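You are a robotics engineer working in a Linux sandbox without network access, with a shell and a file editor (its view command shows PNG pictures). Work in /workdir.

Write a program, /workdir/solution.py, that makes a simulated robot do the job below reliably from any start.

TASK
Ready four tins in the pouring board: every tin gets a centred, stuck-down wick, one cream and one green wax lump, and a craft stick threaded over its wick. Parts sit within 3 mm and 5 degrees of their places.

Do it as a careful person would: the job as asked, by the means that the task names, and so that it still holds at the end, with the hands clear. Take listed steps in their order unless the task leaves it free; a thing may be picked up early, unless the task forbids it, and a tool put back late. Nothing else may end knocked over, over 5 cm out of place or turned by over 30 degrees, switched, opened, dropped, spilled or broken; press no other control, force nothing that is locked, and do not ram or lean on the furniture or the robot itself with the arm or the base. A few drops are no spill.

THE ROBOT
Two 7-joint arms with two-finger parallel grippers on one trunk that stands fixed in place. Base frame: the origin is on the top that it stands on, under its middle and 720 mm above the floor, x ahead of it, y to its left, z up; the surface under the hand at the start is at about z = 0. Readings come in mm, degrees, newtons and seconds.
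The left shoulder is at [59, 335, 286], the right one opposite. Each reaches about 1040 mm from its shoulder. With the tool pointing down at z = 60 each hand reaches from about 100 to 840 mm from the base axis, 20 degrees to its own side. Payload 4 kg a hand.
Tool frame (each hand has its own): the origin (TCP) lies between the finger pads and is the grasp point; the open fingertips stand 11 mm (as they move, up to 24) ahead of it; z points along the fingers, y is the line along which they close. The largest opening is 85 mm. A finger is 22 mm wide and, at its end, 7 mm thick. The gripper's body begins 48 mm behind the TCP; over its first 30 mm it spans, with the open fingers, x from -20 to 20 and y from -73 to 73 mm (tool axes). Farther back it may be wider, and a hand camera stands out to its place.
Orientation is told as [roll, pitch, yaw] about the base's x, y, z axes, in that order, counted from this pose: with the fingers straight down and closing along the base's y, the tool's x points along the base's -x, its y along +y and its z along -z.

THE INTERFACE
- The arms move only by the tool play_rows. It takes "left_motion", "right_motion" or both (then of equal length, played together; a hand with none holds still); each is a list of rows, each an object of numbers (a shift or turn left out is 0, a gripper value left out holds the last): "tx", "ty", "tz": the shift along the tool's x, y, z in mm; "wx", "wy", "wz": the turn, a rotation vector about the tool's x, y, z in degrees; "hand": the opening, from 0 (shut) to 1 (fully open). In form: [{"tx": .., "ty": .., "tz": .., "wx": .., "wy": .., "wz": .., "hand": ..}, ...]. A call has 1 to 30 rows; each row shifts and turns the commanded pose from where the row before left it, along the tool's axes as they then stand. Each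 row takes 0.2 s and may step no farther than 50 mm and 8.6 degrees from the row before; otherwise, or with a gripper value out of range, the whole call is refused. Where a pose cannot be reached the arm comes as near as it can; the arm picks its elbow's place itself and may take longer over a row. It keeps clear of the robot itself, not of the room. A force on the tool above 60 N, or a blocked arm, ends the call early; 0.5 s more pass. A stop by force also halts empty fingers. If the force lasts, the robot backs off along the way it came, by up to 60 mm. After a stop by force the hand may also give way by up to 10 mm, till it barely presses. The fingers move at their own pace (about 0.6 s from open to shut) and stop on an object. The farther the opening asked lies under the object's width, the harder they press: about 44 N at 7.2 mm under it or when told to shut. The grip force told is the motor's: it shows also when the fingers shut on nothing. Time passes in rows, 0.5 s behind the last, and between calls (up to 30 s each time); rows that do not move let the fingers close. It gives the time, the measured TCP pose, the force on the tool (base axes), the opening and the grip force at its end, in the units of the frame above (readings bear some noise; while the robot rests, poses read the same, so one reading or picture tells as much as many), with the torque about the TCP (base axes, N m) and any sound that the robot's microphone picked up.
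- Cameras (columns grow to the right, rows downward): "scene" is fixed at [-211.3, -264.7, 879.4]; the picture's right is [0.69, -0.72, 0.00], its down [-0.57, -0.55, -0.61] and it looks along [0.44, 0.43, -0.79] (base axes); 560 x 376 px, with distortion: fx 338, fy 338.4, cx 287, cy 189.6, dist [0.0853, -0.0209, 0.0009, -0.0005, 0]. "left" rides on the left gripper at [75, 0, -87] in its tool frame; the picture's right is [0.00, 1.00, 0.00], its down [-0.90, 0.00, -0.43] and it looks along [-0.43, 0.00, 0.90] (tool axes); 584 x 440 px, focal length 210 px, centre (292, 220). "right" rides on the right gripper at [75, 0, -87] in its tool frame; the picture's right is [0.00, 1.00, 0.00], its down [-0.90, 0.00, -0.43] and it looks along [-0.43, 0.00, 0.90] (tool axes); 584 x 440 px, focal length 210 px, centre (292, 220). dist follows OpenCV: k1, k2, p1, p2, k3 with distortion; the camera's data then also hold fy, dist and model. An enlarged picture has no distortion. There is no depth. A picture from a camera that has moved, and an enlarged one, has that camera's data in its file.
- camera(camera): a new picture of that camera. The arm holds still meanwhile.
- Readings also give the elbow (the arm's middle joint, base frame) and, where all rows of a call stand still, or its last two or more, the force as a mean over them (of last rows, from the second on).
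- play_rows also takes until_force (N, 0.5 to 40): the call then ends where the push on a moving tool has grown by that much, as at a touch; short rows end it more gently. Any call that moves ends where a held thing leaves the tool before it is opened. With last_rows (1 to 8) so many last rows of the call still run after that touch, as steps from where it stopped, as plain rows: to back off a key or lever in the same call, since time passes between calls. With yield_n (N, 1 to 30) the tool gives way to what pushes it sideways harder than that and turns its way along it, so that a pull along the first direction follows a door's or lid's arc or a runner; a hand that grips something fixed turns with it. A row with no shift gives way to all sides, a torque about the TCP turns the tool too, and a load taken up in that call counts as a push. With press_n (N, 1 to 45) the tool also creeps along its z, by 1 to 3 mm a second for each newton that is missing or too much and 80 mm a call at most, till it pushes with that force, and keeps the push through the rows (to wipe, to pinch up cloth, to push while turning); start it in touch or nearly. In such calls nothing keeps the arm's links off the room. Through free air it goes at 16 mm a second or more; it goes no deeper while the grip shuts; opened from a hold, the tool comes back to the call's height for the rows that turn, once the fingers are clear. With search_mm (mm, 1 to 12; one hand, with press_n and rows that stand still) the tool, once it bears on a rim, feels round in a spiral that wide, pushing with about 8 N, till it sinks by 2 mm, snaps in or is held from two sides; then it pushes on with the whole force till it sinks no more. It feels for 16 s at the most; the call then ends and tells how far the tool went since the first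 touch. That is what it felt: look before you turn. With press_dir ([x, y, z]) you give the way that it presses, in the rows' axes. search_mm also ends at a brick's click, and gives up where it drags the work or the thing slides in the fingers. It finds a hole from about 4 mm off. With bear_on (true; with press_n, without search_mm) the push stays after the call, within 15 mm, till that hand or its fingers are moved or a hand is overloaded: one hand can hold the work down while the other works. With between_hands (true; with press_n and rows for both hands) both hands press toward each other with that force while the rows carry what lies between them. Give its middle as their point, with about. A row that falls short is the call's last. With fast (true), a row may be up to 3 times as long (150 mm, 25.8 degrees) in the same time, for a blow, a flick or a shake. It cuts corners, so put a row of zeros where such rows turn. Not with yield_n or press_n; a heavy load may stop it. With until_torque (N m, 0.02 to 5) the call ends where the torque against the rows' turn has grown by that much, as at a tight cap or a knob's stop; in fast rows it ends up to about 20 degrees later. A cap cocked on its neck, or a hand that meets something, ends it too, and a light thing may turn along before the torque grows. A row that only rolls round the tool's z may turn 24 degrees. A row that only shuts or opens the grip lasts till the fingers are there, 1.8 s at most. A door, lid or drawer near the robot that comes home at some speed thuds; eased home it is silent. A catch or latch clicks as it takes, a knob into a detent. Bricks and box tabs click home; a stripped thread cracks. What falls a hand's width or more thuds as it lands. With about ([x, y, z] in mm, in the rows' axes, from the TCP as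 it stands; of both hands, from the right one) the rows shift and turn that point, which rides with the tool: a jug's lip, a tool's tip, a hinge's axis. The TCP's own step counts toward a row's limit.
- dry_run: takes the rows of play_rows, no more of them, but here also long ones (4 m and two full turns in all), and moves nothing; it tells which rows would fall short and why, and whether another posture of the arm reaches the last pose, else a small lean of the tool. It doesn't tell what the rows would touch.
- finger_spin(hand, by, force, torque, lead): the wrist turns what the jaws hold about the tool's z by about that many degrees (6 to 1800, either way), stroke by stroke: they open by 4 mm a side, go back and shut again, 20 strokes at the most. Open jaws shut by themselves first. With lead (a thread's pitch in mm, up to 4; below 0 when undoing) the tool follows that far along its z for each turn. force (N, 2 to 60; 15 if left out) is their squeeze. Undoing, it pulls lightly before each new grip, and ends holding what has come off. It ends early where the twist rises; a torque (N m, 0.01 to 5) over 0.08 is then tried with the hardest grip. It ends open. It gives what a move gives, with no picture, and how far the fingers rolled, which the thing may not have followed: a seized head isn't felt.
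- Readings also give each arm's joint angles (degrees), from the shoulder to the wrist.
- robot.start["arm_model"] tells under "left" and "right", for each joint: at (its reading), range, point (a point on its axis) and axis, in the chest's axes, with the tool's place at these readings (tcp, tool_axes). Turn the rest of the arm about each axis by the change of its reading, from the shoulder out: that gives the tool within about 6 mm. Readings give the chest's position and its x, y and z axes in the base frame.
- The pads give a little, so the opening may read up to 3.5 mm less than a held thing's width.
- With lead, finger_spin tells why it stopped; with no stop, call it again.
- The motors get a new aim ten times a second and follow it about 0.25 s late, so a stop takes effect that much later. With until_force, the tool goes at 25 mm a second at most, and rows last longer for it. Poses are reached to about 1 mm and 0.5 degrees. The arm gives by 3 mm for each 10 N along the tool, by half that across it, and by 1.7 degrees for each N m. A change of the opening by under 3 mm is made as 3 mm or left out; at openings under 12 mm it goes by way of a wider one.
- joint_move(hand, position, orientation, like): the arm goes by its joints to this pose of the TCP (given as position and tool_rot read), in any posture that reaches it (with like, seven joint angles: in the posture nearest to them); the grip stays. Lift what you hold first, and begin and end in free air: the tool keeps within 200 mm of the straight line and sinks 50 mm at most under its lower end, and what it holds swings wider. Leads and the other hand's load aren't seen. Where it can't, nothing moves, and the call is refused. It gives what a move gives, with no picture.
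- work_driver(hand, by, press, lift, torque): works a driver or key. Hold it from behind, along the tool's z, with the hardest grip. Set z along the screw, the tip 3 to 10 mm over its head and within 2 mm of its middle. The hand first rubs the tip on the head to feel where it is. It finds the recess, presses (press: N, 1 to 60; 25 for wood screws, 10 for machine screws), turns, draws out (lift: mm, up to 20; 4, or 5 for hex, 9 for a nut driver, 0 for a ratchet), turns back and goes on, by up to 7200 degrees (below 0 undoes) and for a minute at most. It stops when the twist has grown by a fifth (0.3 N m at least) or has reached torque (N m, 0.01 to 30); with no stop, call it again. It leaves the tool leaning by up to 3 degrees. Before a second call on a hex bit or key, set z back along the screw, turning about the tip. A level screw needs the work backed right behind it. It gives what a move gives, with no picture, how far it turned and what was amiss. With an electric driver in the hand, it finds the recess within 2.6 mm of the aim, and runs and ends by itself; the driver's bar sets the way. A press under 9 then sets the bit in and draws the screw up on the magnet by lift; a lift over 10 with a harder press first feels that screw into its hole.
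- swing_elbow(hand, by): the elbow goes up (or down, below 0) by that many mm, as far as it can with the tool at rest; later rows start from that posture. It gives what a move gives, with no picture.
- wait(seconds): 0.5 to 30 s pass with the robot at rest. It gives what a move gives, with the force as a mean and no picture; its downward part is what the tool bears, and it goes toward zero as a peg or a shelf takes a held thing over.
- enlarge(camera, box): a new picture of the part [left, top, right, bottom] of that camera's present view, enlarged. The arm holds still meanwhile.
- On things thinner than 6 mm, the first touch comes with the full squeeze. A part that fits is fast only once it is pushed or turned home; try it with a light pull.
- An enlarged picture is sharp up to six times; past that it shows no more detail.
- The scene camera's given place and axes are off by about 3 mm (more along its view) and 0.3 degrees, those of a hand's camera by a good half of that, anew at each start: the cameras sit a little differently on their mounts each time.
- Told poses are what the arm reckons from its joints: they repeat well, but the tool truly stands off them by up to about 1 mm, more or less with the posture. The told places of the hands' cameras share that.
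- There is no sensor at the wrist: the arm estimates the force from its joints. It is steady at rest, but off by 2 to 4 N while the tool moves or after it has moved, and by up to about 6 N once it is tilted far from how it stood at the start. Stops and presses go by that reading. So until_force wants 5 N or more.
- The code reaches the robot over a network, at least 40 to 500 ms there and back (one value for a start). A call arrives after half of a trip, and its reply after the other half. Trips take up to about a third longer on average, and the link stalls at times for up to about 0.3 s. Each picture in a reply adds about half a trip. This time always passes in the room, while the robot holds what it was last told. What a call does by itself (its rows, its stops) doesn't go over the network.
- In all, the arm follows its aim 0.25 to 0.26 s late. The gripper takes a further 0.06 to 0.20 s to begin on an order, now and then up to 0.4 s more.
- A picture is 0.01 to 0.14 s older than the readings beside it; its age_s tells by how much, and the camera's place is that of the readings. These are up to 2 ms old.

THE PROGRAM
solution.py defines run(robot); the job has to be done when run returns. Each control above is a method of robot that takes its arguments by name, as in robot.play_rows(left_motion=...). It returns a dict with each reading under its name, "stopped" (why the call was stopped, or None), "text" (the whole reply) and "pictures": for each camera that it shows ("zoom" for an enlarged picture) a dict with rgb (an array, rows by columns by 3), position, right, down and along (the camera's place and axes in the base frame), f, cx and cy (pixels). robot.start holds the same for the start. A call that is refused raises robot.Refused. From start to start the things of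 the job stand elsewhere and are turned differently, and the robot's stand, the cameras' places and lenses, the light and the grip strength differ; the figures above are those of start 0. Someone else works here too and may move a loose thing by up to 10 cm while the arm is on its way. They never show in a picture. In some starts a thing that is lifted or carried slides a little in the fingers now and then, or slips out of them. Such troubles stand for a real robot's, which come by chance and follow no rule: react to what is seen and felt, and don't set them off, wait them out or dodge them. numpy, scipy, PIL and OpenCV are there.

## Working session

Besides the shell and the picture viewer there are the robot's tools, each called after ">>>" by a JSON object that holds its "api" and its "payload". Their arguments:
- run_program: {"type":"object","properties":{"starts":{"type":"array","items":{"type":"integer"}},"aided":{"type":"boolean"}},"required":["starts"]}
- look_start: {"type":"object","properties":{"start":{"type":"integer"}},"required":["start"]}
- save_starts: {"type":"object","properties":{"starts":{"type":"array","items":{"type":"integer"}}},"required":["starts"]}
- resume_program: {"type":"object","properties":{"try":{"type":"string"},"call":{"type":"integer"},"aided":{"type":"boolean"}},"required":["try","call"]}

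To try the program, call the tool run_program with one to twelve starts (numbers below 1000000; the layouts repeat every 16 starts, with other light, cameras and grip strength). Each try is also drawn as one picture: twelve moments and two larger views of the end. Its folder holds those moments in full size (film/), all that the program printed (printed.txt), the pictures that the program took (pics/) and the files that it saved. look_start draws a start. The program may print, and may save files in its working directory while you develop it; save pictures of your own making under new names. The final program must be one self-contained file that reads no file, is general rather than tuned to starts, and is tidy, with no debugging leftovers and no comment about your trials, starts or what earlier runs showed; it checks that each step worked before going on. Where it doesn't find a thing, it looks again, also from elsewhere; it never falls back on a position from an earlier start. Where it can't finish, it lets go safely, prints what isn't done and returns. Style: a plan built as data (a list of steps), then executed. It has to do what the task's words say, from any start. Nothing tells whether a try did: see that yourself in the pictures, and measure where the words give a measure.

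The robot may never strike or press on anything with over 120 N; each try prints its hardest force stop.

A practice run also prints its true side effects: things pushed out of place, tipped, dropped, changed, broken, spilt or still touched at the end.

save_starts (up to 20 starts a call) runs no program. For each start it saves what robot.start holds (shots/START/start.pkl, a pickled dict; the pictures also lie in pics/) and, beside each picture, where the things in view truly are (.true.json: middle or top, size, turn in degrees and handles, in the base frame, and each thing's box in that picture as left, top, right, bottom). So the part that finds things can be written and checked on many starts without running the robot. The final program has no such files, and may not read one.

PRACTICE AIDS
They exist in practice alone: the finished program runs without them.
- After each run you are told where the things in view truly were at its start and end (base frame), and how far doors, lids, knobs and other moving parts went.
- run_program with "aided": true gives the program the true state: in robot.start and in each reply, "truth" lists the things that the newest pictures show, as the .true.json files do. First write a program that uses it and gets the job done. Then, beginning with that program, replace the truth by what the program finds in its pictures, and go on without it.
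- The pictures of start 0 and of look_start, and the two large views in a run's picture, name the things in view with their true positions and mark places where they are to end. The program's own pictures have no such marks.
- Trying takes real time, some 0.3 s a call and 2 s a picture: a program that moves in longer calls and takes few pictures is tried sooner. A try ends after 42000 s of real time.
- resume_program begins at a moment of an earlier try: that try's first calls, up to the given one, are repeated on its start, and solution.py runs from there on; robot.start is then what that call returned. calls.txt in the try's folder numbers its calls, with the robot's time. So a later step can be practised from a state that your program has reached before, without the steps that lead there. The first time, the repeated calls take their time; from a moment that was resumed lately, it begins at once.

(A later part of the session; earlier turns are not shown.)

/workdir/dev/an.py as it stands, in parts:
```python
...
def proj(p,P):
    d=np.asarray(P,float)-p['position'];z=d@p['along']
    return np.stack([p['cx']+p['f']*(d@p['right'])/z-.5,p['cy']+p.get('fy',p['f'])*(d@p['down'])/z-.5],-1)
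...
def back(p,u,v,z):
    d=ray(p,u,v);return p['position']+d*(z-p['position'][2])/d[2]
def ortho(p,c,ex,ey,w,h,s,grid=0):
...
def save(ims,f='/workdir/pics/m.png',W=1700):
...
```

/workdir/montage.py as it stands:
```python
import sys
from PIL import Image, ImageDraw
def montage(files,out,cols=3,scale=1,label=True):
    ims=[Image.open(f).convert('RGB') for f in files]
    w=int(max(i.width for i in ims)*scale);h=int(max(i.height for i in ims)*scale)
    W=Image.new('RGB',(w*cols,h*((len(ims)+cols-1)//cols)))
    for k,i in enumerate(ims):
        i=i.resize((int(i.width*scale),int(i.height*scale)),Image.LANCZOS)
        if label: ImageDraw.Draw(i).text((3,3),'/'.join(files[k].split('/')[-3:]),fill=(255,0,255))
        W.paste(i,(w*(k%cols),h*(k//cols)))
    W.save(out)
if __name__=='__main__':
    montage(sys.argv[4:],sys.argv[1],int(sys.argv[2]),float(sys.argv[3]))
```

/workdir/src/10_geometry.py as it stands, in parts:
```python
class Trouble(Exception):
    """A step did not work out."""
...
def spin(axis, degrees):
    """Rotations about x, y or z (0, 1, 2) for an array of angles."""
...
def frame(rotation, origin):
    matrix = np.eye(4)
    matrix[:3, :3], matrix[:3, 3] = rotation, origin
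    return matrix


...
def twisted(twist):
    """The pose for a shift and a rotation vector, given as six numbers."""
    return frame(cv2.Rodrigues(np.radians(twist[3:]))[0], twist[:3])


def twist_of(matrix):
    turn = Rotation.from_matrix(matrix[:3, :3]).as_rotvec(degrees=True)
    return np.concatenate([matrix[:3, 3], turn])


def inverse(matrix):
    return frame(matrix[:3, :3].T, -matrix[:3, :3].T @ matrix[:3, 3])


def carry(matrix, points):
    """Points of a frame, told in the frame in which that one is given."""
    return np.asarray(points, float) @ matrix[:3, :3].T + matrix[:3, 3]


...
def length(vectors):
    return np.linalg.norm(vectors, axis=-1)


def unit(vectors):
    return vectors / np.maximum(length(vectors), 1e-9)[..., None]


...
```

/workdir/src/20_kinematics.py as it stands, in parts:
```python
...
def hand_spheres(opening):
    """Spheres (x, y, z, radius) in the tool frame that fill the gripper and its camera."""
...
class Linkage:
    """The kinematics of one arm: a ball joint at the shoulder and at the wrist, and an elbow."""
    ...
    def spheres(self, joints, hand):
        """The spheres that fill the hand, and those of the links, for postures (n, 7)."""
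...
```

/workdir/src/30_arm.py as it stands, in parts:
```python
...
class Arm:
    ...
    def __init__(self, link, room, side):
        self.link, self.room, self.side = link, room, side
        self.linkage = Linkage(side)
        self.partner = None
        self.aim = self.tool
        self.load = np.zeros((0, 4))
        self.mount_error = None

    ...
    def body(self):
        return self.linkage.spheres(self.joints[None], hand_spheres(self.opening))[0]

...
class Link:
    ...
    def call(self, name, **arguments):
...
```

>>> {"api": "save_starts", "payload": {"starts": [60,61,62,63,64,65,66,67,68,69,70,71,72,73,74,75,76,77,78,79]}}

```text
shots/60: start.pkl, pics/000_scene.true.json, pics/000_right.true.json, pics/000_left.true.json
shots/61: start.pkl, pics/000_scene.true.json, pics/000_right.true.json, pics/000_left.true.json
shots/62: start.pkl, pics/000_scene.true.json, pics/000_right.true.json, pics/000_left.true.json
shots/63: start.pkl, pics/000_scene.true.json, pics/000_right.true.json, pics/000_left.true.json
shots/64: start.pkl, pics/000_scene.true.json, pics/000_right.true.json, pics/000_left.true.json
shots/65: start.pkl, pics/000_scene.true.json, pics/000_right.true.json, pics/000_left.true.json
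shots/66: start.pkl, pics/000_scene.true.json, pics/000_right.true.json, pics/000_left.true.json
shots/67: start.pkl, pics/000_scene.true.json, pics/000_right.true.json, pics/000_left.true.json
shots/68: start.pkl, pics/000_scene.true.json, pics/000_right.true.json, pics/000_left.true.json
shots/69: start.pkl, pics/000_scene.true.json, pics/000_right.true.json, pics/000_left.true.json
shots/70: start.pkl, pics/000_scene.true.json, pics/000_right.true.json, pics/000_left.true.json
shots/71: start.pkl, pics/000_scene.true.json, pics/000_right.true.json, pics/000_left.true.json
shots/72: start.pkl, pics/000_scene.true.json, pics/000_right.true.json, pics/000_left.true.json
shots/73: start.pkl, pics/000_scene.true.json, pics/000_right.true.json, pics/000_left.true.json
shots/74: start.pkl, pics/000_scene.true.json, pics/000_right.true.json, pics/000_left.true.json
shots/75: start.pkl, pics/000_scene.true.json, pics/000_right.true.json, pics/000_left.true.json
shots/76: start.pkl, pics/000_scene.true.json, pics/000_right.true.json, pics/000_left.true.json
shots/77: start.pkl, pics/000_scene.true.json, pics/000_right.true.json, pics/000_left.true.json
shots/78: start.pkl, pics/000_scene.true.json, pics/000_right.true.json, pics/000_left.true.json
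shots/79: start.pkl, pics/000_scene.true.json, pics/000_right.true.json, pics/000_left.true.json
```

```bash
cd /workdir && python3 montage.py pics/m.png 8 0.38 $(for s in $(seq 40 71); do echo shots/$s/pics/000_left.png shots/$s/pics/000_right.png; done)
```

```text
(no output)
```

View /workdir/pics/m.png

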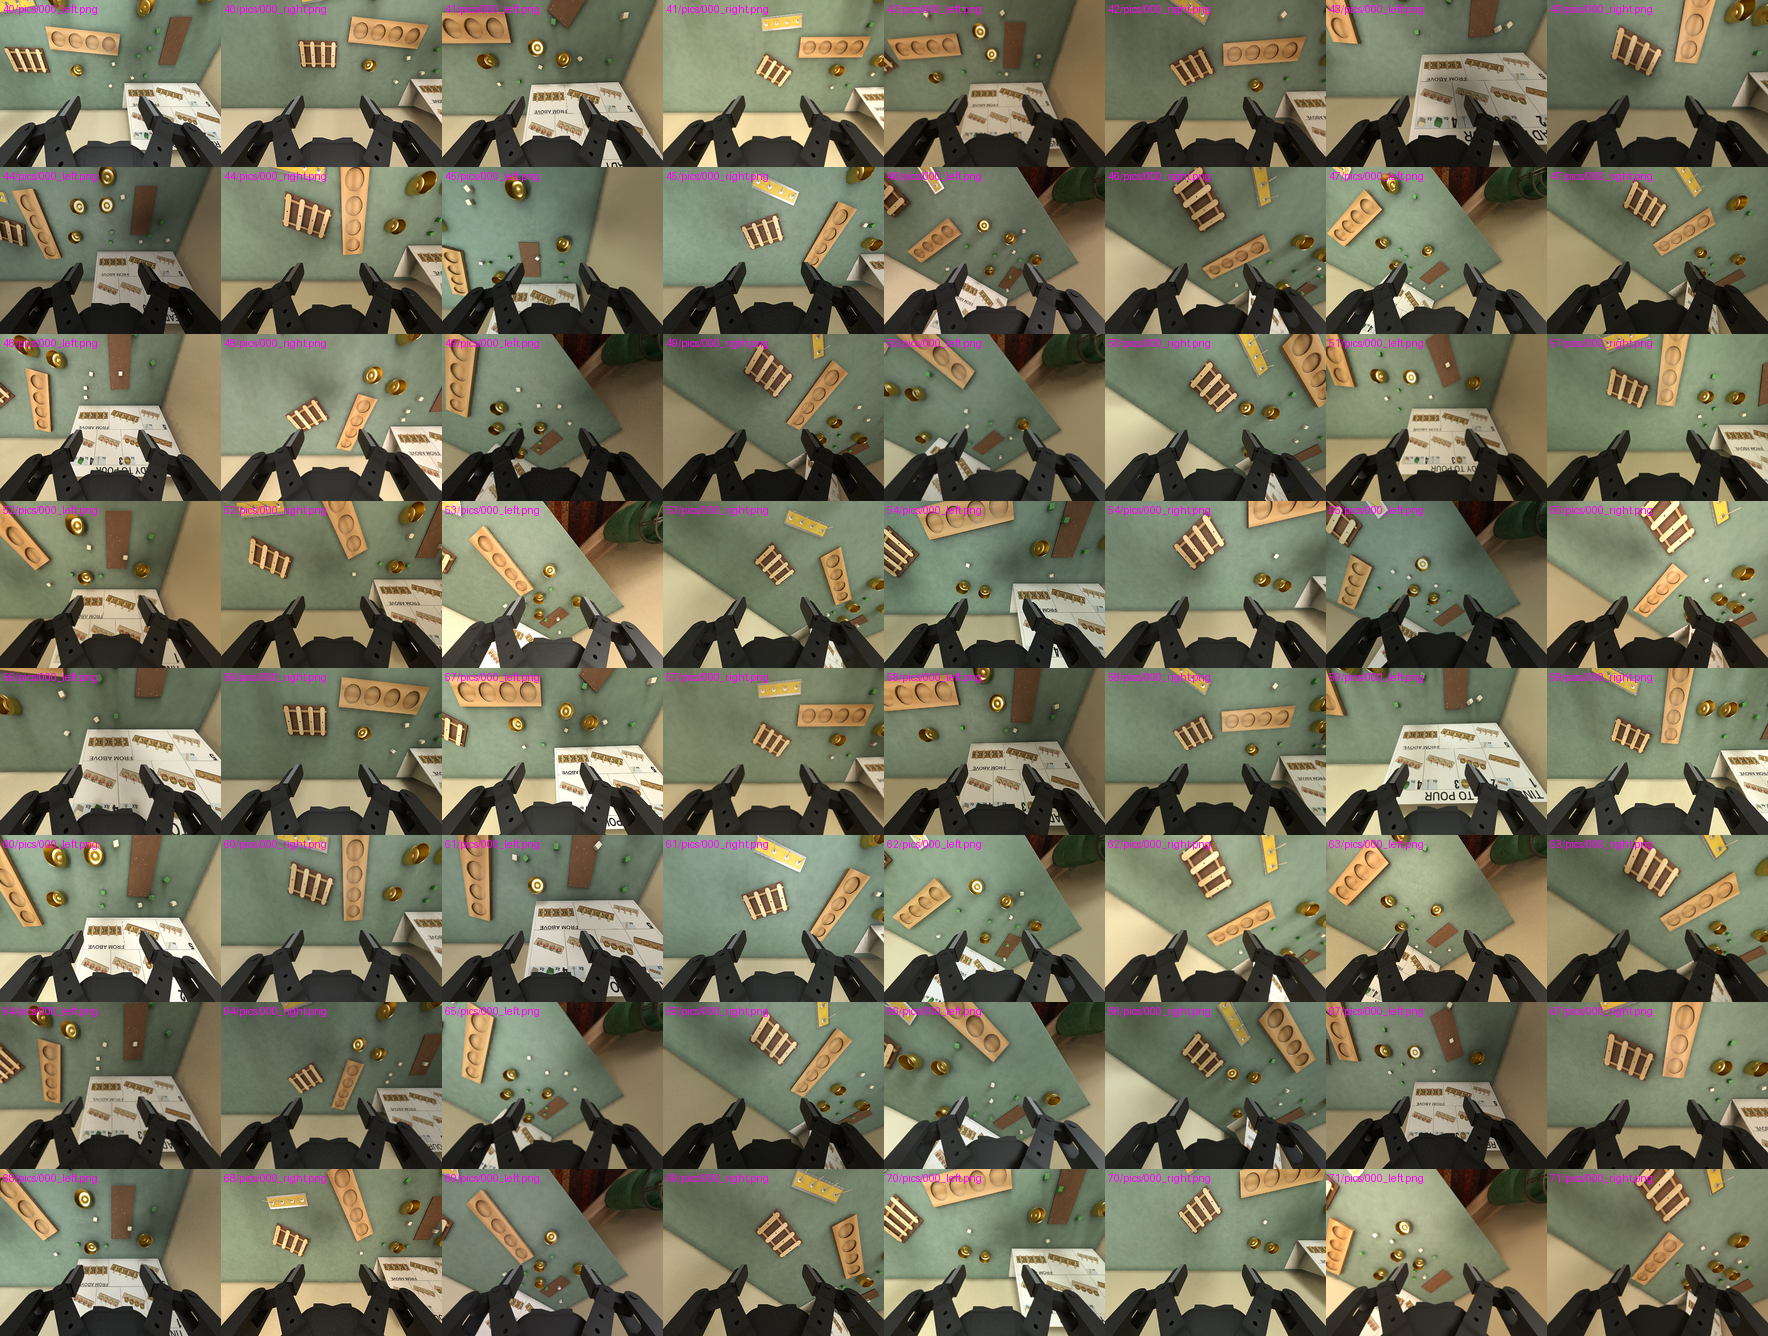

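```bash
cd /workdir && cat > /tmp/c.py <<'EOF'
import sys,json,pickle,numpy as np,cv2
sys.path.insert(0,'dev');from an import *
S={}
def chroma(rgb):
    l=np.log(rgb.astype(np.float32)+4);return np.stack([l[...,0]-l[...,1],l[...,2]-l[...,1],l[...,1]],-1)
ims=[]
for s in list(range(16))+list(range(40,80)):
    d=pickle.load(open(f'shots/{s}/start.pkl','rb'))
    for h in ('left','right'):
        p=d['pictures'][h];c=chroma(cv2.GaussianBlur(p['rgb'],(0,0),.6))
        top_=c[:250];m=(top_[...,0]<-.04)&(top_[...,2]>3.7);ref=np.median(top_[m],axis=0);S.setdefault('ref',[]).append(ref)
        c=c-ref
        if s in (44,49,53,55,64,71): ims.append(cv2.resize(np.clip(np.stack([c[...,0]*400+128,-c[...,1]*250+100,c[...,2]*0+100],-1),0,255).astype(np.uint8),None,fx=.72,fy=.72,interpolation=cv2.INTER_AREA))
        for t in json.load(open(f'shots/{s}/pics/000_{h}.true.json'))['things']:
            a=np.radians(t['yaw']);ex=np.array([np.cos(a),np.sin(a),0]);ey=np.array([-np.sin(a),np.cos(a),0]);C=np.array([*t['centre'][:2],t['foot_top_z'][1]])
            n=t['name'];P={}
            if 'lump' in n: P[n]=[C]; P['mat' if t['foot_top_z'][0]>4 else 'table']=[C*[1,1,0]+ex*22+[0,0,t['foot_top_z'][0]]]
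            if 'pouring' in n: P[n]=[C,C+ex*76,C-ex*76]
            if 'tin' in n: P[n]=[C+ex*i+ey*j for i in(-15,0,15) for j in (-15,0,15)]
            if 'craft' in n: P[n]=[C+ey*20];P['rack']=[C+ex*24-[0,0,10]]
            if 'wick' in n: P['liner']=[C+ey*20-[0,0,67]];P['plate']=[C+ex*21.5-[0,0,67]]
            for k,v in P.items():
                for u,w in proj(p,np.array(v)):
                    if 3<u<580 and 3<w<245: S.setdefault(k,[]).append(c[int(w+.5),int(u+.5)])
np.set_printoptions(precision=2,suppress=True)
for k,v in S.items():
    v=np.array(v);q=np.percentile(v,[1,10,50,90,99],axis=0).T
    print(f'{k:20s}',len(v),'a',q[0],'b',q[1],'L',q[2])
save(ims)
EOF
python3 /tmp/c.py
```

```text
ref                  112 a [-0.16 -0.14 -0.1  -0.06 -0.05] b [-0.27 -0.26 -0.2  -0.15 -0.13] L [4.52 4.69 4.88 5.05 5.15]
pouring board        283 a [0.32 0.37 0.39 0.42 0.44] b [-0.36 -0.33 -0.29 -0.21 -0.16] L [-0.09  0.02  0.12  0.23  0.35]
soy wax lump         157 a [0.05 0.1  0.17 0.19 0.21] b [-0.05 -0.01  0.02  0.08  0.17] L [-0.09  0.28  0.51  0.63  0.75]
mat                  20 a [0.41 0.42 0.44 0.46 0.47] b [-0.25 -0.23 -0.17 -0.13 -0.1 ] L [-0.78 -0.72 -0.56 -0.4  -0.34]
green wax lump       149 a [-0.36 -0.34 -0.3  -0.25 -0.21] b [-0.53 -0.48 -0.4  -0.33 -0.29] L [-0.37 -0.1   0.14  0.29  0.46]
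table                306 a [-0.21 -0.02  0.    0.03  0.42] b [-0.36 -0.07 -0.    0.02  0.06] L [-0.69 -0.38 -0.05  0.11  0.56]
small gold tin       1595 a [0.1  0.22 0.46 0.64 0.75] b [-2.46 -2.14 -1.15 -0.25  0.1 ] L [-1.41 -1.08 -0.47  0.39  0.77]
drilled craft stick  216 a [0.08 0.17 0.26 0.3  0.32] b [-0.22 -0.18 -0.12 -0.07 -0.02] L [0.12 0.27 0.4  0.51 0.64]
rack                 210 a [0.19 0.42 0.44 0.47 0.48] b [-0.27 -0.19 -0.14 -0.1  -0.05] L [-0.82 -0.68 -0.55 -0.36  0.5 ]
plate                160 a [0.   0.09 0.16 0.23 0.27] b [-0.36 -0.1   0.08  0.14  0.19] L [-0.28 -0.09  0.14  0.48  0.71]
liner                149 a [0.02 0.08 0.26 0.31 0.32] b [-0.82 -0.78 -0.59  0.1   0.19] L [-0.29 -0.11  0.28  0.43  0.66]
```

View /workdir/pics/m.png

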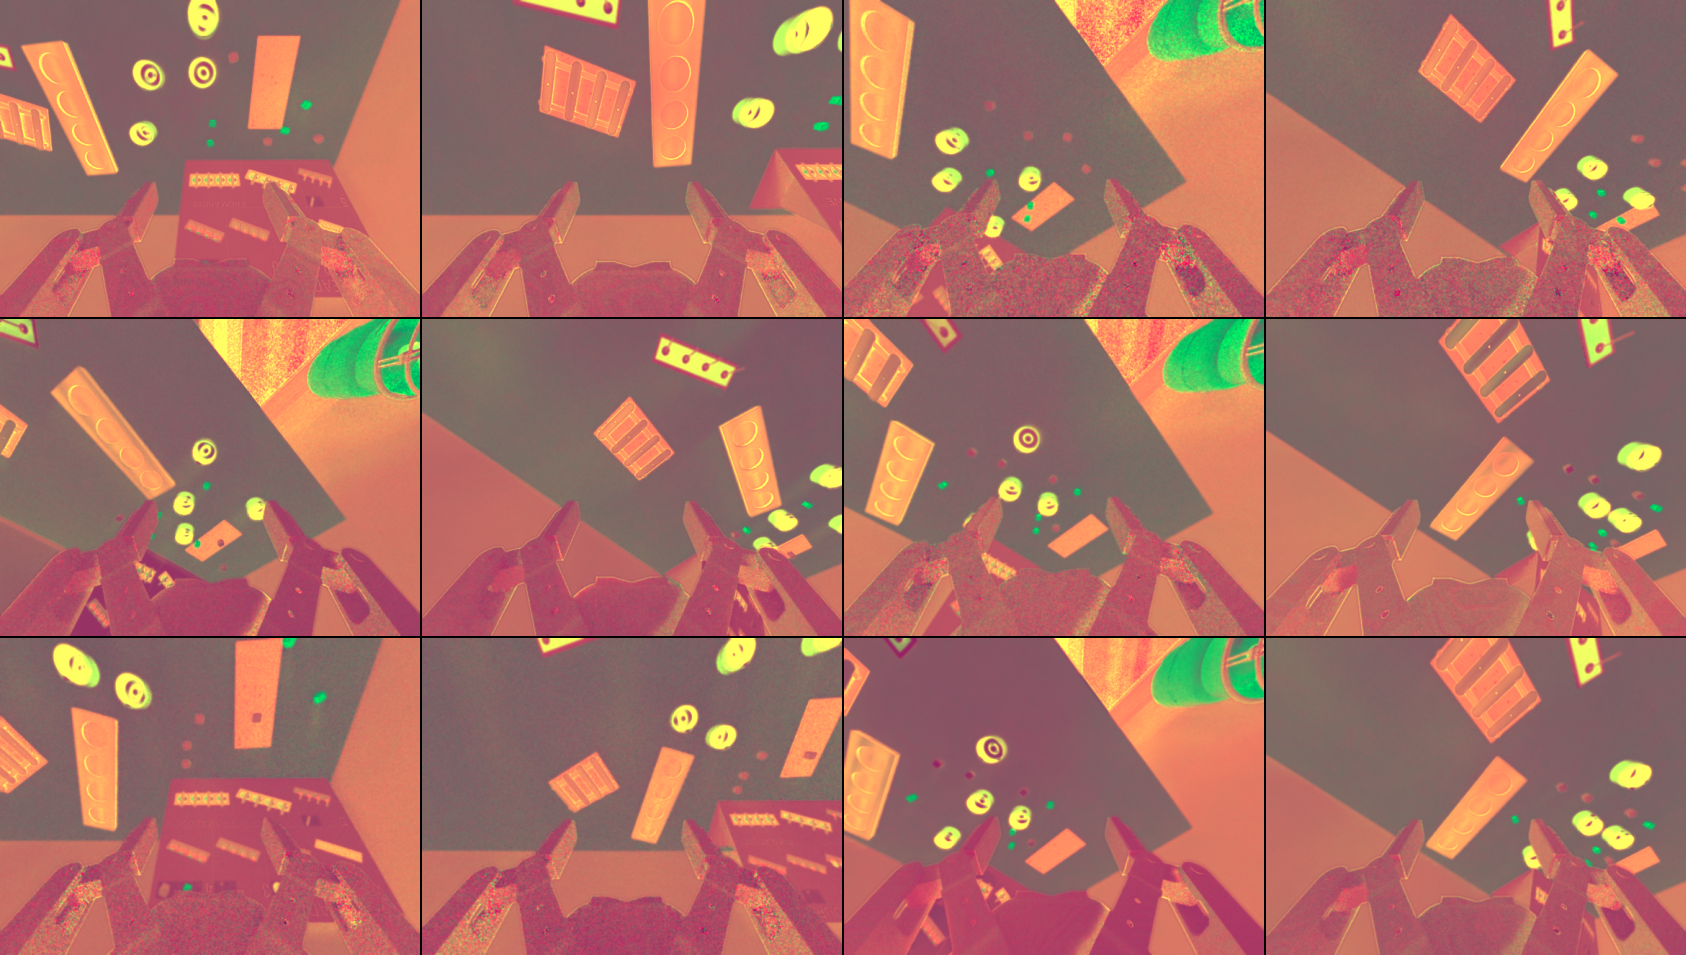

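```bash
cd /workdir && cat > /tmp/c.py <<'EOF'
import sys,json,pickle,numpy as np,cv2
sys.path.insert(0,'dev');from an import *
ims=[]
for s,h in ((44,'right'),(60,'right'),(76,'right'),(12,'scene'),(44,'scene'),(60,'scene')):
    d=pickle.load(open(f'shots/{s}/start.pkl','rb'));p=d['pictures'][h]
    if s==44 and h=='right':
        A=back(p,484,207,0);B=back(p,456,291,0);print(A,B)
        ex=(B-A)/np.linalg.norm(B-A)
    ims.append(ortho(p,A+ex*100+[0,0,150],ex,[0,0,-1],360,400,1.5,50))
save(ims)
EOF
python3 /tmp/c.py
```

```text
[524.28714557 292.13294092   0.        ] [723.65621259 309.08548608   0.        ]
```

View /workdir/pics/m.png

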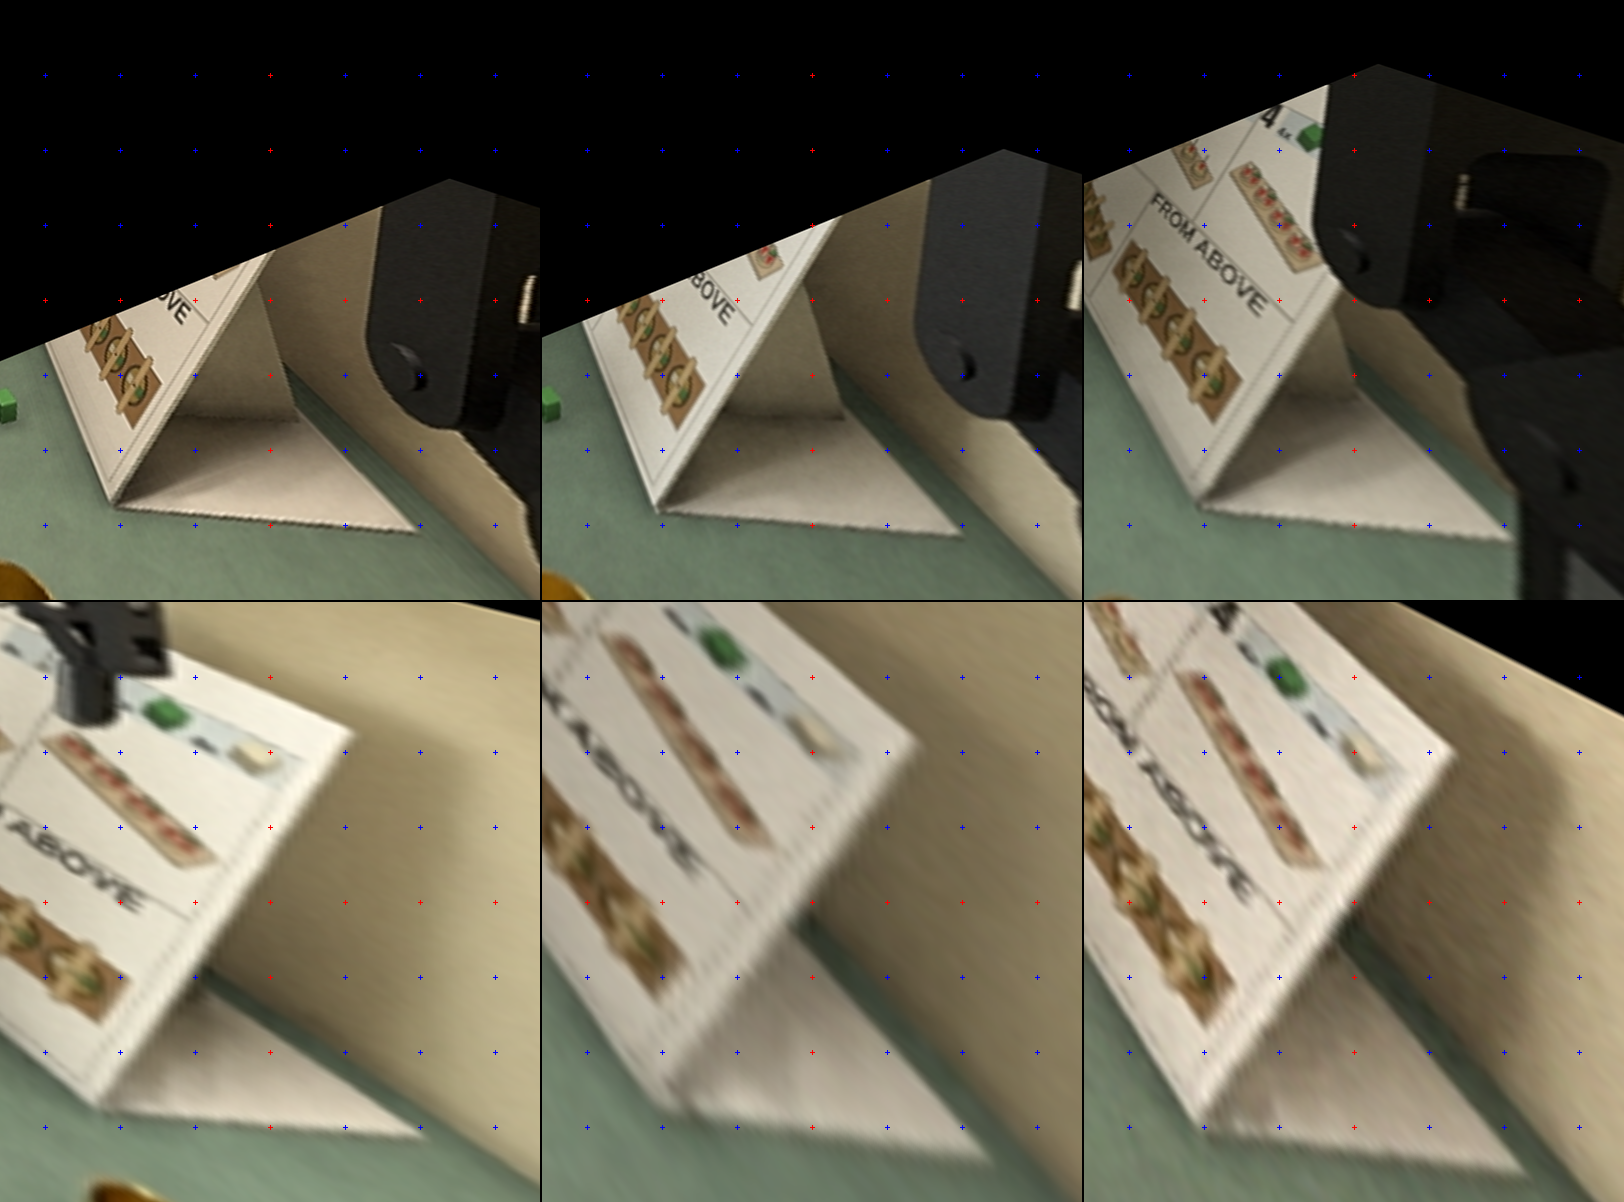

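```bash
cd /workdir && ls src
cat > /tmp/c.py <<'EOF'
import pickle
exec(''.join(open(f'/workdir/src/{n}.py').read() for n in ('00_head','10_geometry','20_kinematics')))
import sys;sys.path.insert(0,'dev');from an import save
ims=[]
for r in ('005_start4','007_start4','008_start4'):
    for tag,c,p,st,tr in pickle.load(open(f'runs/{r}/log.pkl','rb')):
        print(r,tag,c,round(p['f']),st.get(c+'_opening'),st.get(c+'_position'))
EOF
python3 /tmp/c.py; python3 montage.py pics/m.png 5 0.6 $(ls runs/005_start4/pics/*.png | tail -n +9 | head -10) $(ls runs/007_start4/pics/*.png | tail -n +4| head -5) $(ls runs/008_start4/pics/*.png | tail -n +4|head -5)
```

```text
00_head.py
10_geometry.py
20_kinematics.py
30_arm.py
005_start4 card left 210 85.1 [480.2, 360.5, 110.8]
005_start4 card left 210 85.1 [534.5, 375.7, 131.4]
005_start4 card left 691 85.1 [534.5, 375.7, 131.4]
005_start4 card left 1676 85.1 [534.5, 375.7, 131.4]
005_start4 card left 629 85.1 [534.5, 375.7, 131.4]
005_start4  right 210 85.1 [400.1, -89.2, 340.3]
005_start4 fing85 right 503 85.1 [400.3, -89.4, 340.2]
005_start4 fing60 right 503 85.1 [400.3, -89.5, 340.2]
005_start4 fing40 right 503 85.1 [400.3, -89.5, 340.2]
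005_start4 fing24 right 502 85.1 [400.3, -89.6, 340.2]
005_start4 fing16 right 502 85.1 [400.3, -89.6, 340.2]
005_start4 fing3 right 502 85.1 [400.3, -89.6, 340.2]
005_start4 fing0 right 502 85.1 [400.3, -89.6, 340.2]
005_start4 fing16 right 1047 85.1 [400.3, -89.6, 340.2]
005_start4 side right 502 85.1 [400.3, -89.6, 340.2]
005_start4  right 210 85.1 [400.3, -89.6, 340.2]
005_start4  scene 245 None None
007_start4  left 838 85.1 [460.5, 376.1, 130.1]
007_start4  left 210 58.9 [460.8, 376.5, 123.6]
007_start4  left 545 58.9 [460.8, 376.5, 123.6]
007_start4  left 210 58.9 [366.8, 174.3, 89.9]
007_start4  left 419 58.9 [366.8, 174.3, 89.9]
007_start4  left 628 75.5 [367.3, 174.7, 149.8]
007_start4  left 1047 24.8 [240.0, -114.6, 149.7]
007_start4  left 524 24.8 [240.3, -113.9, 61.5]
007_start4  left 524 2.4 [240.3, -114.0, 62.0]
007_start4  left 210 2.4 [240.1, -113.7, 157.5]
007_start4  left 1256 2.4 [240.1, -113.7, 157.5]
007_start4  left 629 2.4 [366.7, 174.3, 139.6]
007_start4  left 629 2.4 [367.0, 174.7, 79.6]
007_start4  left 629 2.4 [367.3, 174.4, 80.8]
007_start4  left 629 14.1 [367.2, 174.4, 166.5]
008_start4  left 210 58.9 [366.8, 174.5, 69.7]
008_start4  left 629 75.5 [367.1, 173.8, 138.5]
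008_start4  left 629 0.0 [367.3, 174.6, 140.0]
008_start4  left 628 14.1 [367.4, 174.8, 152.2]
```

View /workdir/pics/m.png

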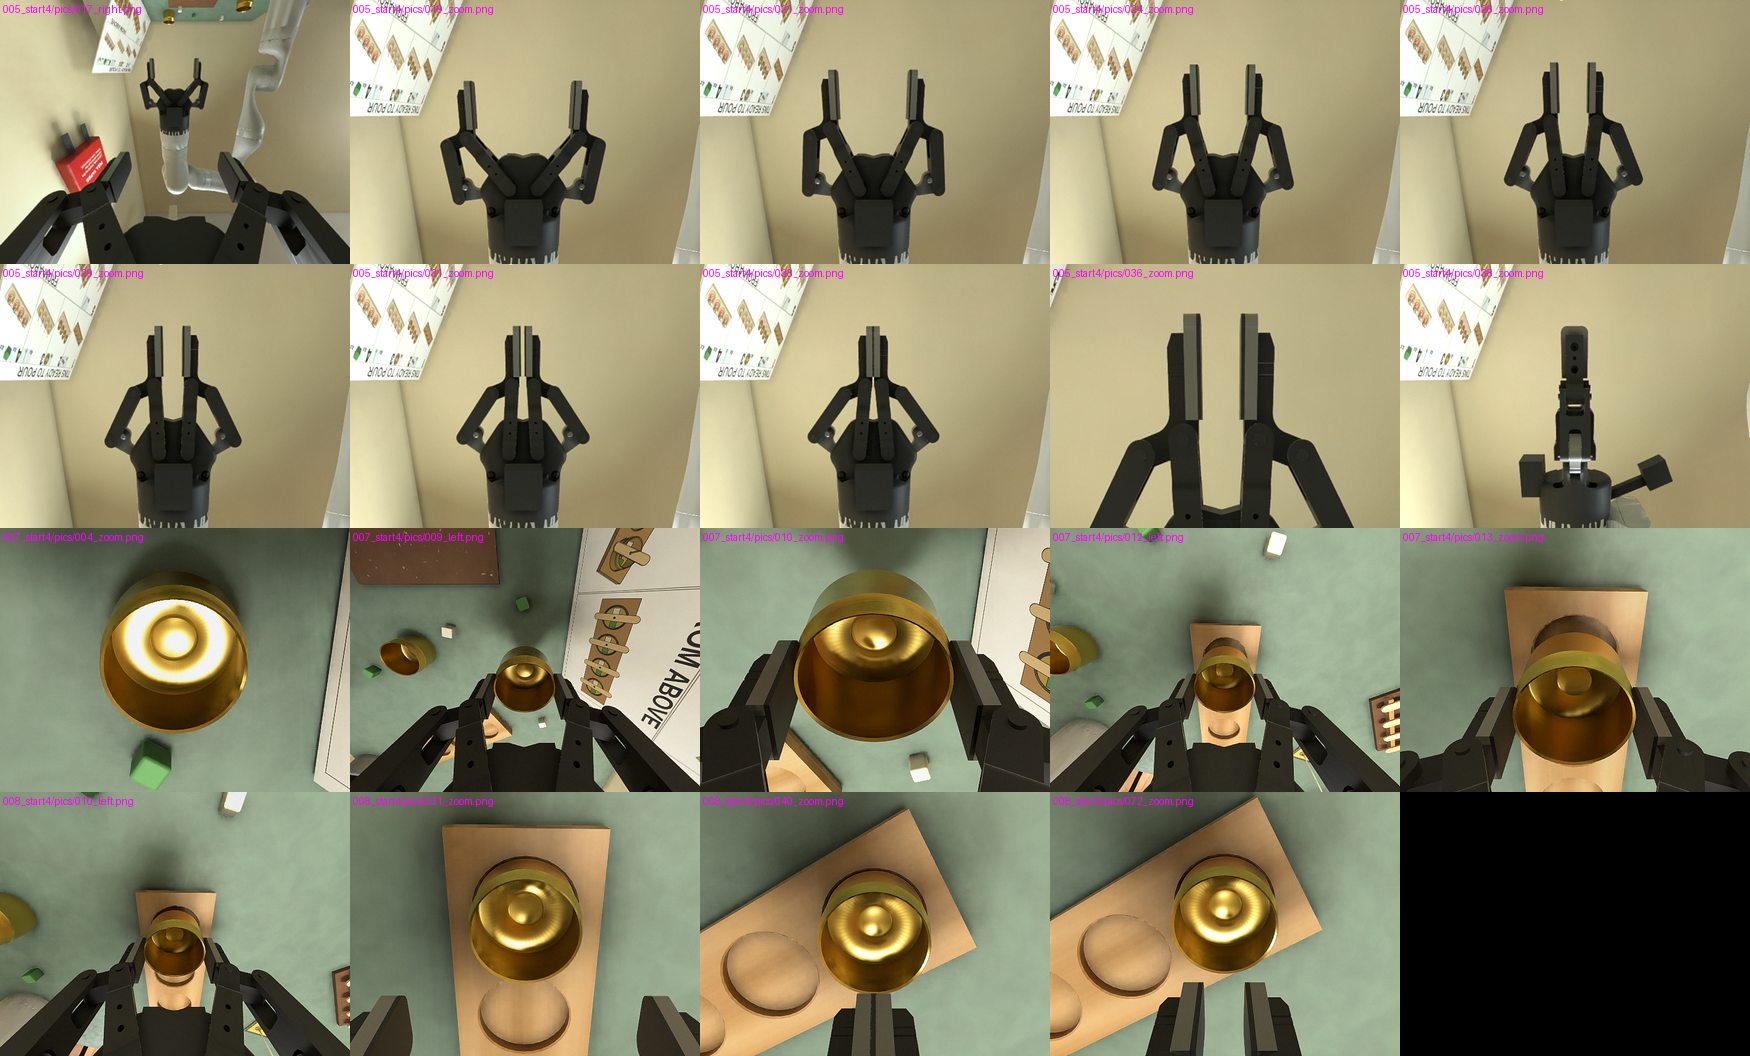

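```bash
cd /workdir && cat > src/40_view.py <<'EOF'

# ------------------------------------------------------------------ pictures

PICTURE_SIZE = np.array([584.0, 440.0])
FOCAL = 209.5


def tones(rgb):
    """Per pixel: redness, blueness (both against green) and lightness, as logarithms."""
    red, green, blue = np.moveaxis(np.log(cv2.GaussianBlur(rgb + np.float32(4), (0, 0), 0.8)), 2, 0)
    return np.dstack([red - green, blue - green, green])


def sample(image, pixels):
    pixels = pixels.astype(np.float32)
    return cv2.remap(image, pixels[..., 0], pixels[..., 1], cv2.INTER_LINEAR,
                     borderMode=cv2.BORDER_REPLICATE)


class View:
    """A picture with the place of the camera that took it."""

    def __init__(self, picture, camera, robot_spheres):
        self.camera = camera
        self.raw = tones(picture["rgb"])
        axes = np.column_stack([picture["right"], picture["down"], picture["along"]])
        self.told = frame(Rotation.from_matrix(axes).as_matrix(), picture["position"])
        self.focal = picture["f"]
        self.centre = np.array([picture["cx"], picture["cy"]]) - 0.5
        self.open = self.past(robot_spheres)

    @property
    def pose(self):
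        return self.told @ twisted(self.camera.mount_error)

    @property
    def tone(self):
        return self.raw - self.camera.table_tone

    def past(self, spheres):
        """A coarse mask of the pixels whose rays miss the spheres."""
        grid = np.dstack(np.meshgrid(*[np.arange(1.5, size, 4) for size in PICTURE_SIZE]))
        rays = unit(np.dstack([(grid - self.centre) / self.focal, np.ones(grid.shape[:2])]))
        centres, radii = carry(inverse(self.pose), spheres[:, :3]), spheres[:, 3] + 1.8
        outside = length(centres) > radii + 15
        grazing = np.sqrt(length(centres[outside]) ** 2 - radii[outside] ** 2)
        return np.all(rays @ centres[outside].T < grazing, axis=2)

    def pixels(self, points, camera_pose=None):
        local = carry(inverse(self.pose if camera_pose is None else camera_pose), points)
        return self.centre + self.focal * local[..., :2] / np.maximum(local[..., 2:], 1.0)

    def scale(self, point):
        """Pixels per mm near a point."""
        return self.focal / max(carry(inverse(self.pose), point)[2], 1.0)

    def shows(self, points):
        """Which points lie in the picture and are not hidden by the robot."""
        pixels = self.pixels(points)
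        inside = np.clip(pixels, 2, PICTURE_SIZE - 3)
        cells = (inside // 4).astype(int)
        return np.all(inside == pixels, axis=-1) & self.open[cells[..., 1], cells[..., 0]]

    def from_above(self, mask, cells):
        """A mask over the picture, laid out on a grid of points, and which of these are seen."""
        seen = self.shows(cells)
        return sample(mask.astype(np.float32), self.pixels(cells)) * seen, seen

    def table_mask(self):
        red, blue, light = np.moveaxis(self.tone, 2, 0)
        mask = (np.abs(red) < 0.08) & (np.abs(red + blue + 0.04) < 0.13) & (light > -1.1)
        return cv2.medianBlur(mask.astype(np.uint8), 5)


class Camera:
    """A hand's camera, with what has been learnt about its colours and its seat."""

    def __init__(self, arm):
        self.arm = arm
        self.table_tone = np.zeros(3, np.float32)
        self.mount_error = np.zeros(6)
        self.calibrated = False

    def take(self, box=None):
        arm = self.arm
        if box is None:
            picture = arm.link.call("camera", camera=arm.side)["pictures"][arm.side]
        else:
            picture = arm.link.call("enlarge", camera=arm.side, box=box)["pictures"]["zoom"]
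        return View(picture, self, np.vstack([arm.body(), arm.partner.body()]))

    def close_up(self, points, border=8.0):
        """An enlarged picture of some points, with a border of so many mm."""
        local = carry(inverse(self.arm.tool @ CAMERA_MOUNT), points)
        depth = np.maximum(local[:, 2:], 20)
        pixels = PICTURE_SIZE / 2 + FOCAL * local[:, :2] / depth
        low = (pixels - border * FOCAL / depth).min(axis=0).clip(0, PICTURE_SIZE)
        high = (pixels + border * FOCAL / depth).max(axis=0).clip(0, PICTURE_SIZE)
        half = PICTURE_SIZE / 2 * np.clip(max((high - low) / PICTURE_SIZE), 1 / 6, 1)
        if half[0] > 0.47 * PICTURE_SIZE[0]:
            return self.take()
        middle = np.clip((low + high) / 2, half, PICTURE_SIZE - half)
        return self.take([*(middle - half).tolist(), *(middle + half).tolist()])

    def learn_table_tone(self, views):
        """The table top is the commonest greenish colour in sight."""
        seen = np.vstack([view.raw[1::4, 1::4][view.open] for view in views])
        seen = seen[(seen[:, 0] < 0.0) & (seen[:, 0] + seen[:, 1] < -0.18) & (seen[:, 2] > 3.9)]
        if len(seen) < 500:
            raise Trouble("the table is not in sight")
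        self.table_tone = np.median(seen, axis=0)


def grid_of(origin, half_x, half_y, cell, height=0.0):
    """Points (rows along x, columns along y) that cover a rectangle round a pose."""
    xs, ys = np.arange(-half_x, half_x + 1e-6, cell), np.arange(-half_y, half_y + 1e-6, cell)
    points = carry(origin, np.stack(np.meshgrid(xs, ys, [0.0], indexing="ij"), axis=-1)[:, :, 0])
    points[..., 2] = height
    return points


def bare_table(views, cells):
    """Which of the points show as bare table in any of the views."""
    return np.any([view.from_above(view.table_mask(), cells)[0] > 0.5 for view in views], axis=0)


def map_table(views):
    """The table's frame (x towards the wall behind it), its half sizes, and the walls and card."""
    cell = 5.0
    cells = grid_of(pose(400, 100), 1000, 1300, cell)
    bare = cv2.morphologyEx(bare_table(views, cells).astype(np.uint8), cv2.MORPH_OPEN,
                            cv2.getStructuringElement(cv2.MORPH_ELLIPSE, (9, 9)))
    _, labels, stats, _ = cv2.connectedComponentsWithStats(bare)
    top = cells[labels == 1 + np.argmax(stats[1:, cv2.CC_STAT_AREA])]
    near = top[length(top - [300, 100, 0]) < 750][::3]

    def depth(yaw):
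        return np.ptp(np.percentile(near @ spin(2, yaw)[:, 0], [0.4, 99.6]))

    yaw = min(np.arange(-80, 80, 0.5), key=depth)
    front, back = np.percentile(near @ spin(2, yaw)[:, 0], [0.4, 99.6])
    right, left = np.percentile(top @ spin(2, yaw)[:, 1], [0.2, 99.8])
    table = pose(yaw=yaw) @ pose((front + back) / 2, (right + left) / 2)
    half_x, half_y = (back - front) / 2, (left - right) / 2

    def block(x, y, *rest):
        return Block(*carry(table, (x, y, 0))[:2], yaw, *rest)

    fixtures = [block(half_x + 490, 0, 500, 3000, 0, 3000),
                block(0, half_y + 490, 3000, 500, 0, 3000)]
    bare = bare_table(views, grid_of(table, half_x, half_y, cell))[:-10]
    bare = cv2.morphologyEx(bare.astype(np.uint8), cv2.MORPH_OPEN, np.ones((3, 3), np.uint8))
    covered = (np.argmax(bare[::-1], axis=0) + 10.5) * cell
    ends = np.flatnonzero(np.diff(np.r_[0, covered > 130, 0])).reshape(-1, 2)
    for first, last in ends[np.diff(ends)[:, 0] * cell > 60]:
        deep = np.percentile(covered[first:last], 35) + 6
        fixtures.append(block(half_x - deep / 2, (first + last - 1) / 2 * cell - half_y,
                              deep / 2, (last - first) / 2 * cell + 10, 0, CARD_HEIGHT, CARD_SLOPE))
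    return table, (half_x, half_y), fixtures

EOF
sed -i 's/^FOCAL = 209.5/FOCAL = 209.5\nCARD_HEIGHT, CARD_SLOPE = 280.0, 0.53/' src/40_view.py
sed -i 's/        self.mount_error = None/        self.camera = Camera(self)/' src/30_arm.py
cat > dev/load.py <<'EOF'
import glob,pickle,sys,json,os
sys.path.insert(0,'/workdir/dev')
from an import save
for _f in sorted(glob.glob('/workdir/src/[0-8]*.py')): exec(compile(open(_f).read(),_f,'exec'))
np.set_printoptions(precision=2,suppress=True,linewidth=200)
def robot_spheres(st):
    out=[]
    for h in ('left','right'):
        out.append(Linkage(h).spheres(np.array(st[h+'_joint angles'])[None],hand_spheres(min(85,st[h+'_opening'])))[0])
    return np.vstack(out)
def draw_block(im,b,cells,col):
    T=pose(b.x,b.y,0,b.yaw);hx,hy=b.half_x+b.radius,b.half_y+b.radius
    P=carry(T,[(hx,hy,0),(-hx,hy,0),(-hx,-hy,0),(hx,-hy,0)]);c=cells[1,0,0]-cells[0,0,0]
    cv2.polylines(im,[np.int32(np.round((P[:,1::-1]-cells[0,0,1::-1])/c))],True,col,1)
EOF
cat > /tmp/c.py <<'EOF'
exec(open('/workdir/dev/load.py').read())
ims=[]
for s in (0,1,2,5,6,13):
    log=pickle.load(open(f'runs/019_start{s}/log.pkl','rb'))
    cams={h:Camera(None) for h in ('left','right')};V=[View(p,cams[c],robot_spheres(st)) for t,c,p,st,tr in log]
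    for h in cams: cams[h].learn_table_tone([v for v in V if v.camera is cams[h]])
    T,half,fx=map_table(V);print(s,twist_of(T),np.array(half),[np.array(b)[[3,4]]*2 for b in fx[2:]])
    cells=grid_of(pose(400,100),1000,1300,5);im=np.dstack([bare_table(V,cells).astype(np.uint8)*120]*3)
    for b in fx: draw_block(im,b,cells,(255,0,0))
    ims.append(im[::-1,::-1])
for v,l in list(zip(V,log))[1:4]:
    im=l[2]['rgb'].copy();m=cv2.resize(v.open.astype(np.uint8),(584,440),interpolation=0)==0;im[m,0]=150;ims.append(cv2.resize(im,(520,392)))
save(ims)
EOF
time python3 /tmp/c.py
```

```text
0 [ 353.28 -211.55    0.      0.      0.      1.  ] [396.51 961.36] [array([263.5, 645. ]), array([218.5, 470. ])]
1 [310.77 100.16   0.     0.     0.   -44.5 ] [395.57 856.57] [array([229.5, 285. ]), array([208.5, 465. ])]
2 [311.25 101.25   0.     0.     0.   -45.  ] [392.44 850.3 ] [array([226., 275.]), array([253.5, 480. ])]
5 [343.75 136.25   0.     0.     0.   -45.  ] [394.21 905.1 ] [array([229.5, 285. ]), array([218.5, 475. ])]
6 [ 351.79 -266.15    0.      0.      0.      1.5 ] [391.86 912.69] [array([258.5, 665. ]), array([198.5, 485. ])]
13 [345.  -77.5   0.    0.    0.    0. ] [ 390.  1012.5] [array([241.5, 605. ]), array([248.5, 465. ])]
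real	0m4.638s
user	0m4.556s
sys	0m0.215s
```

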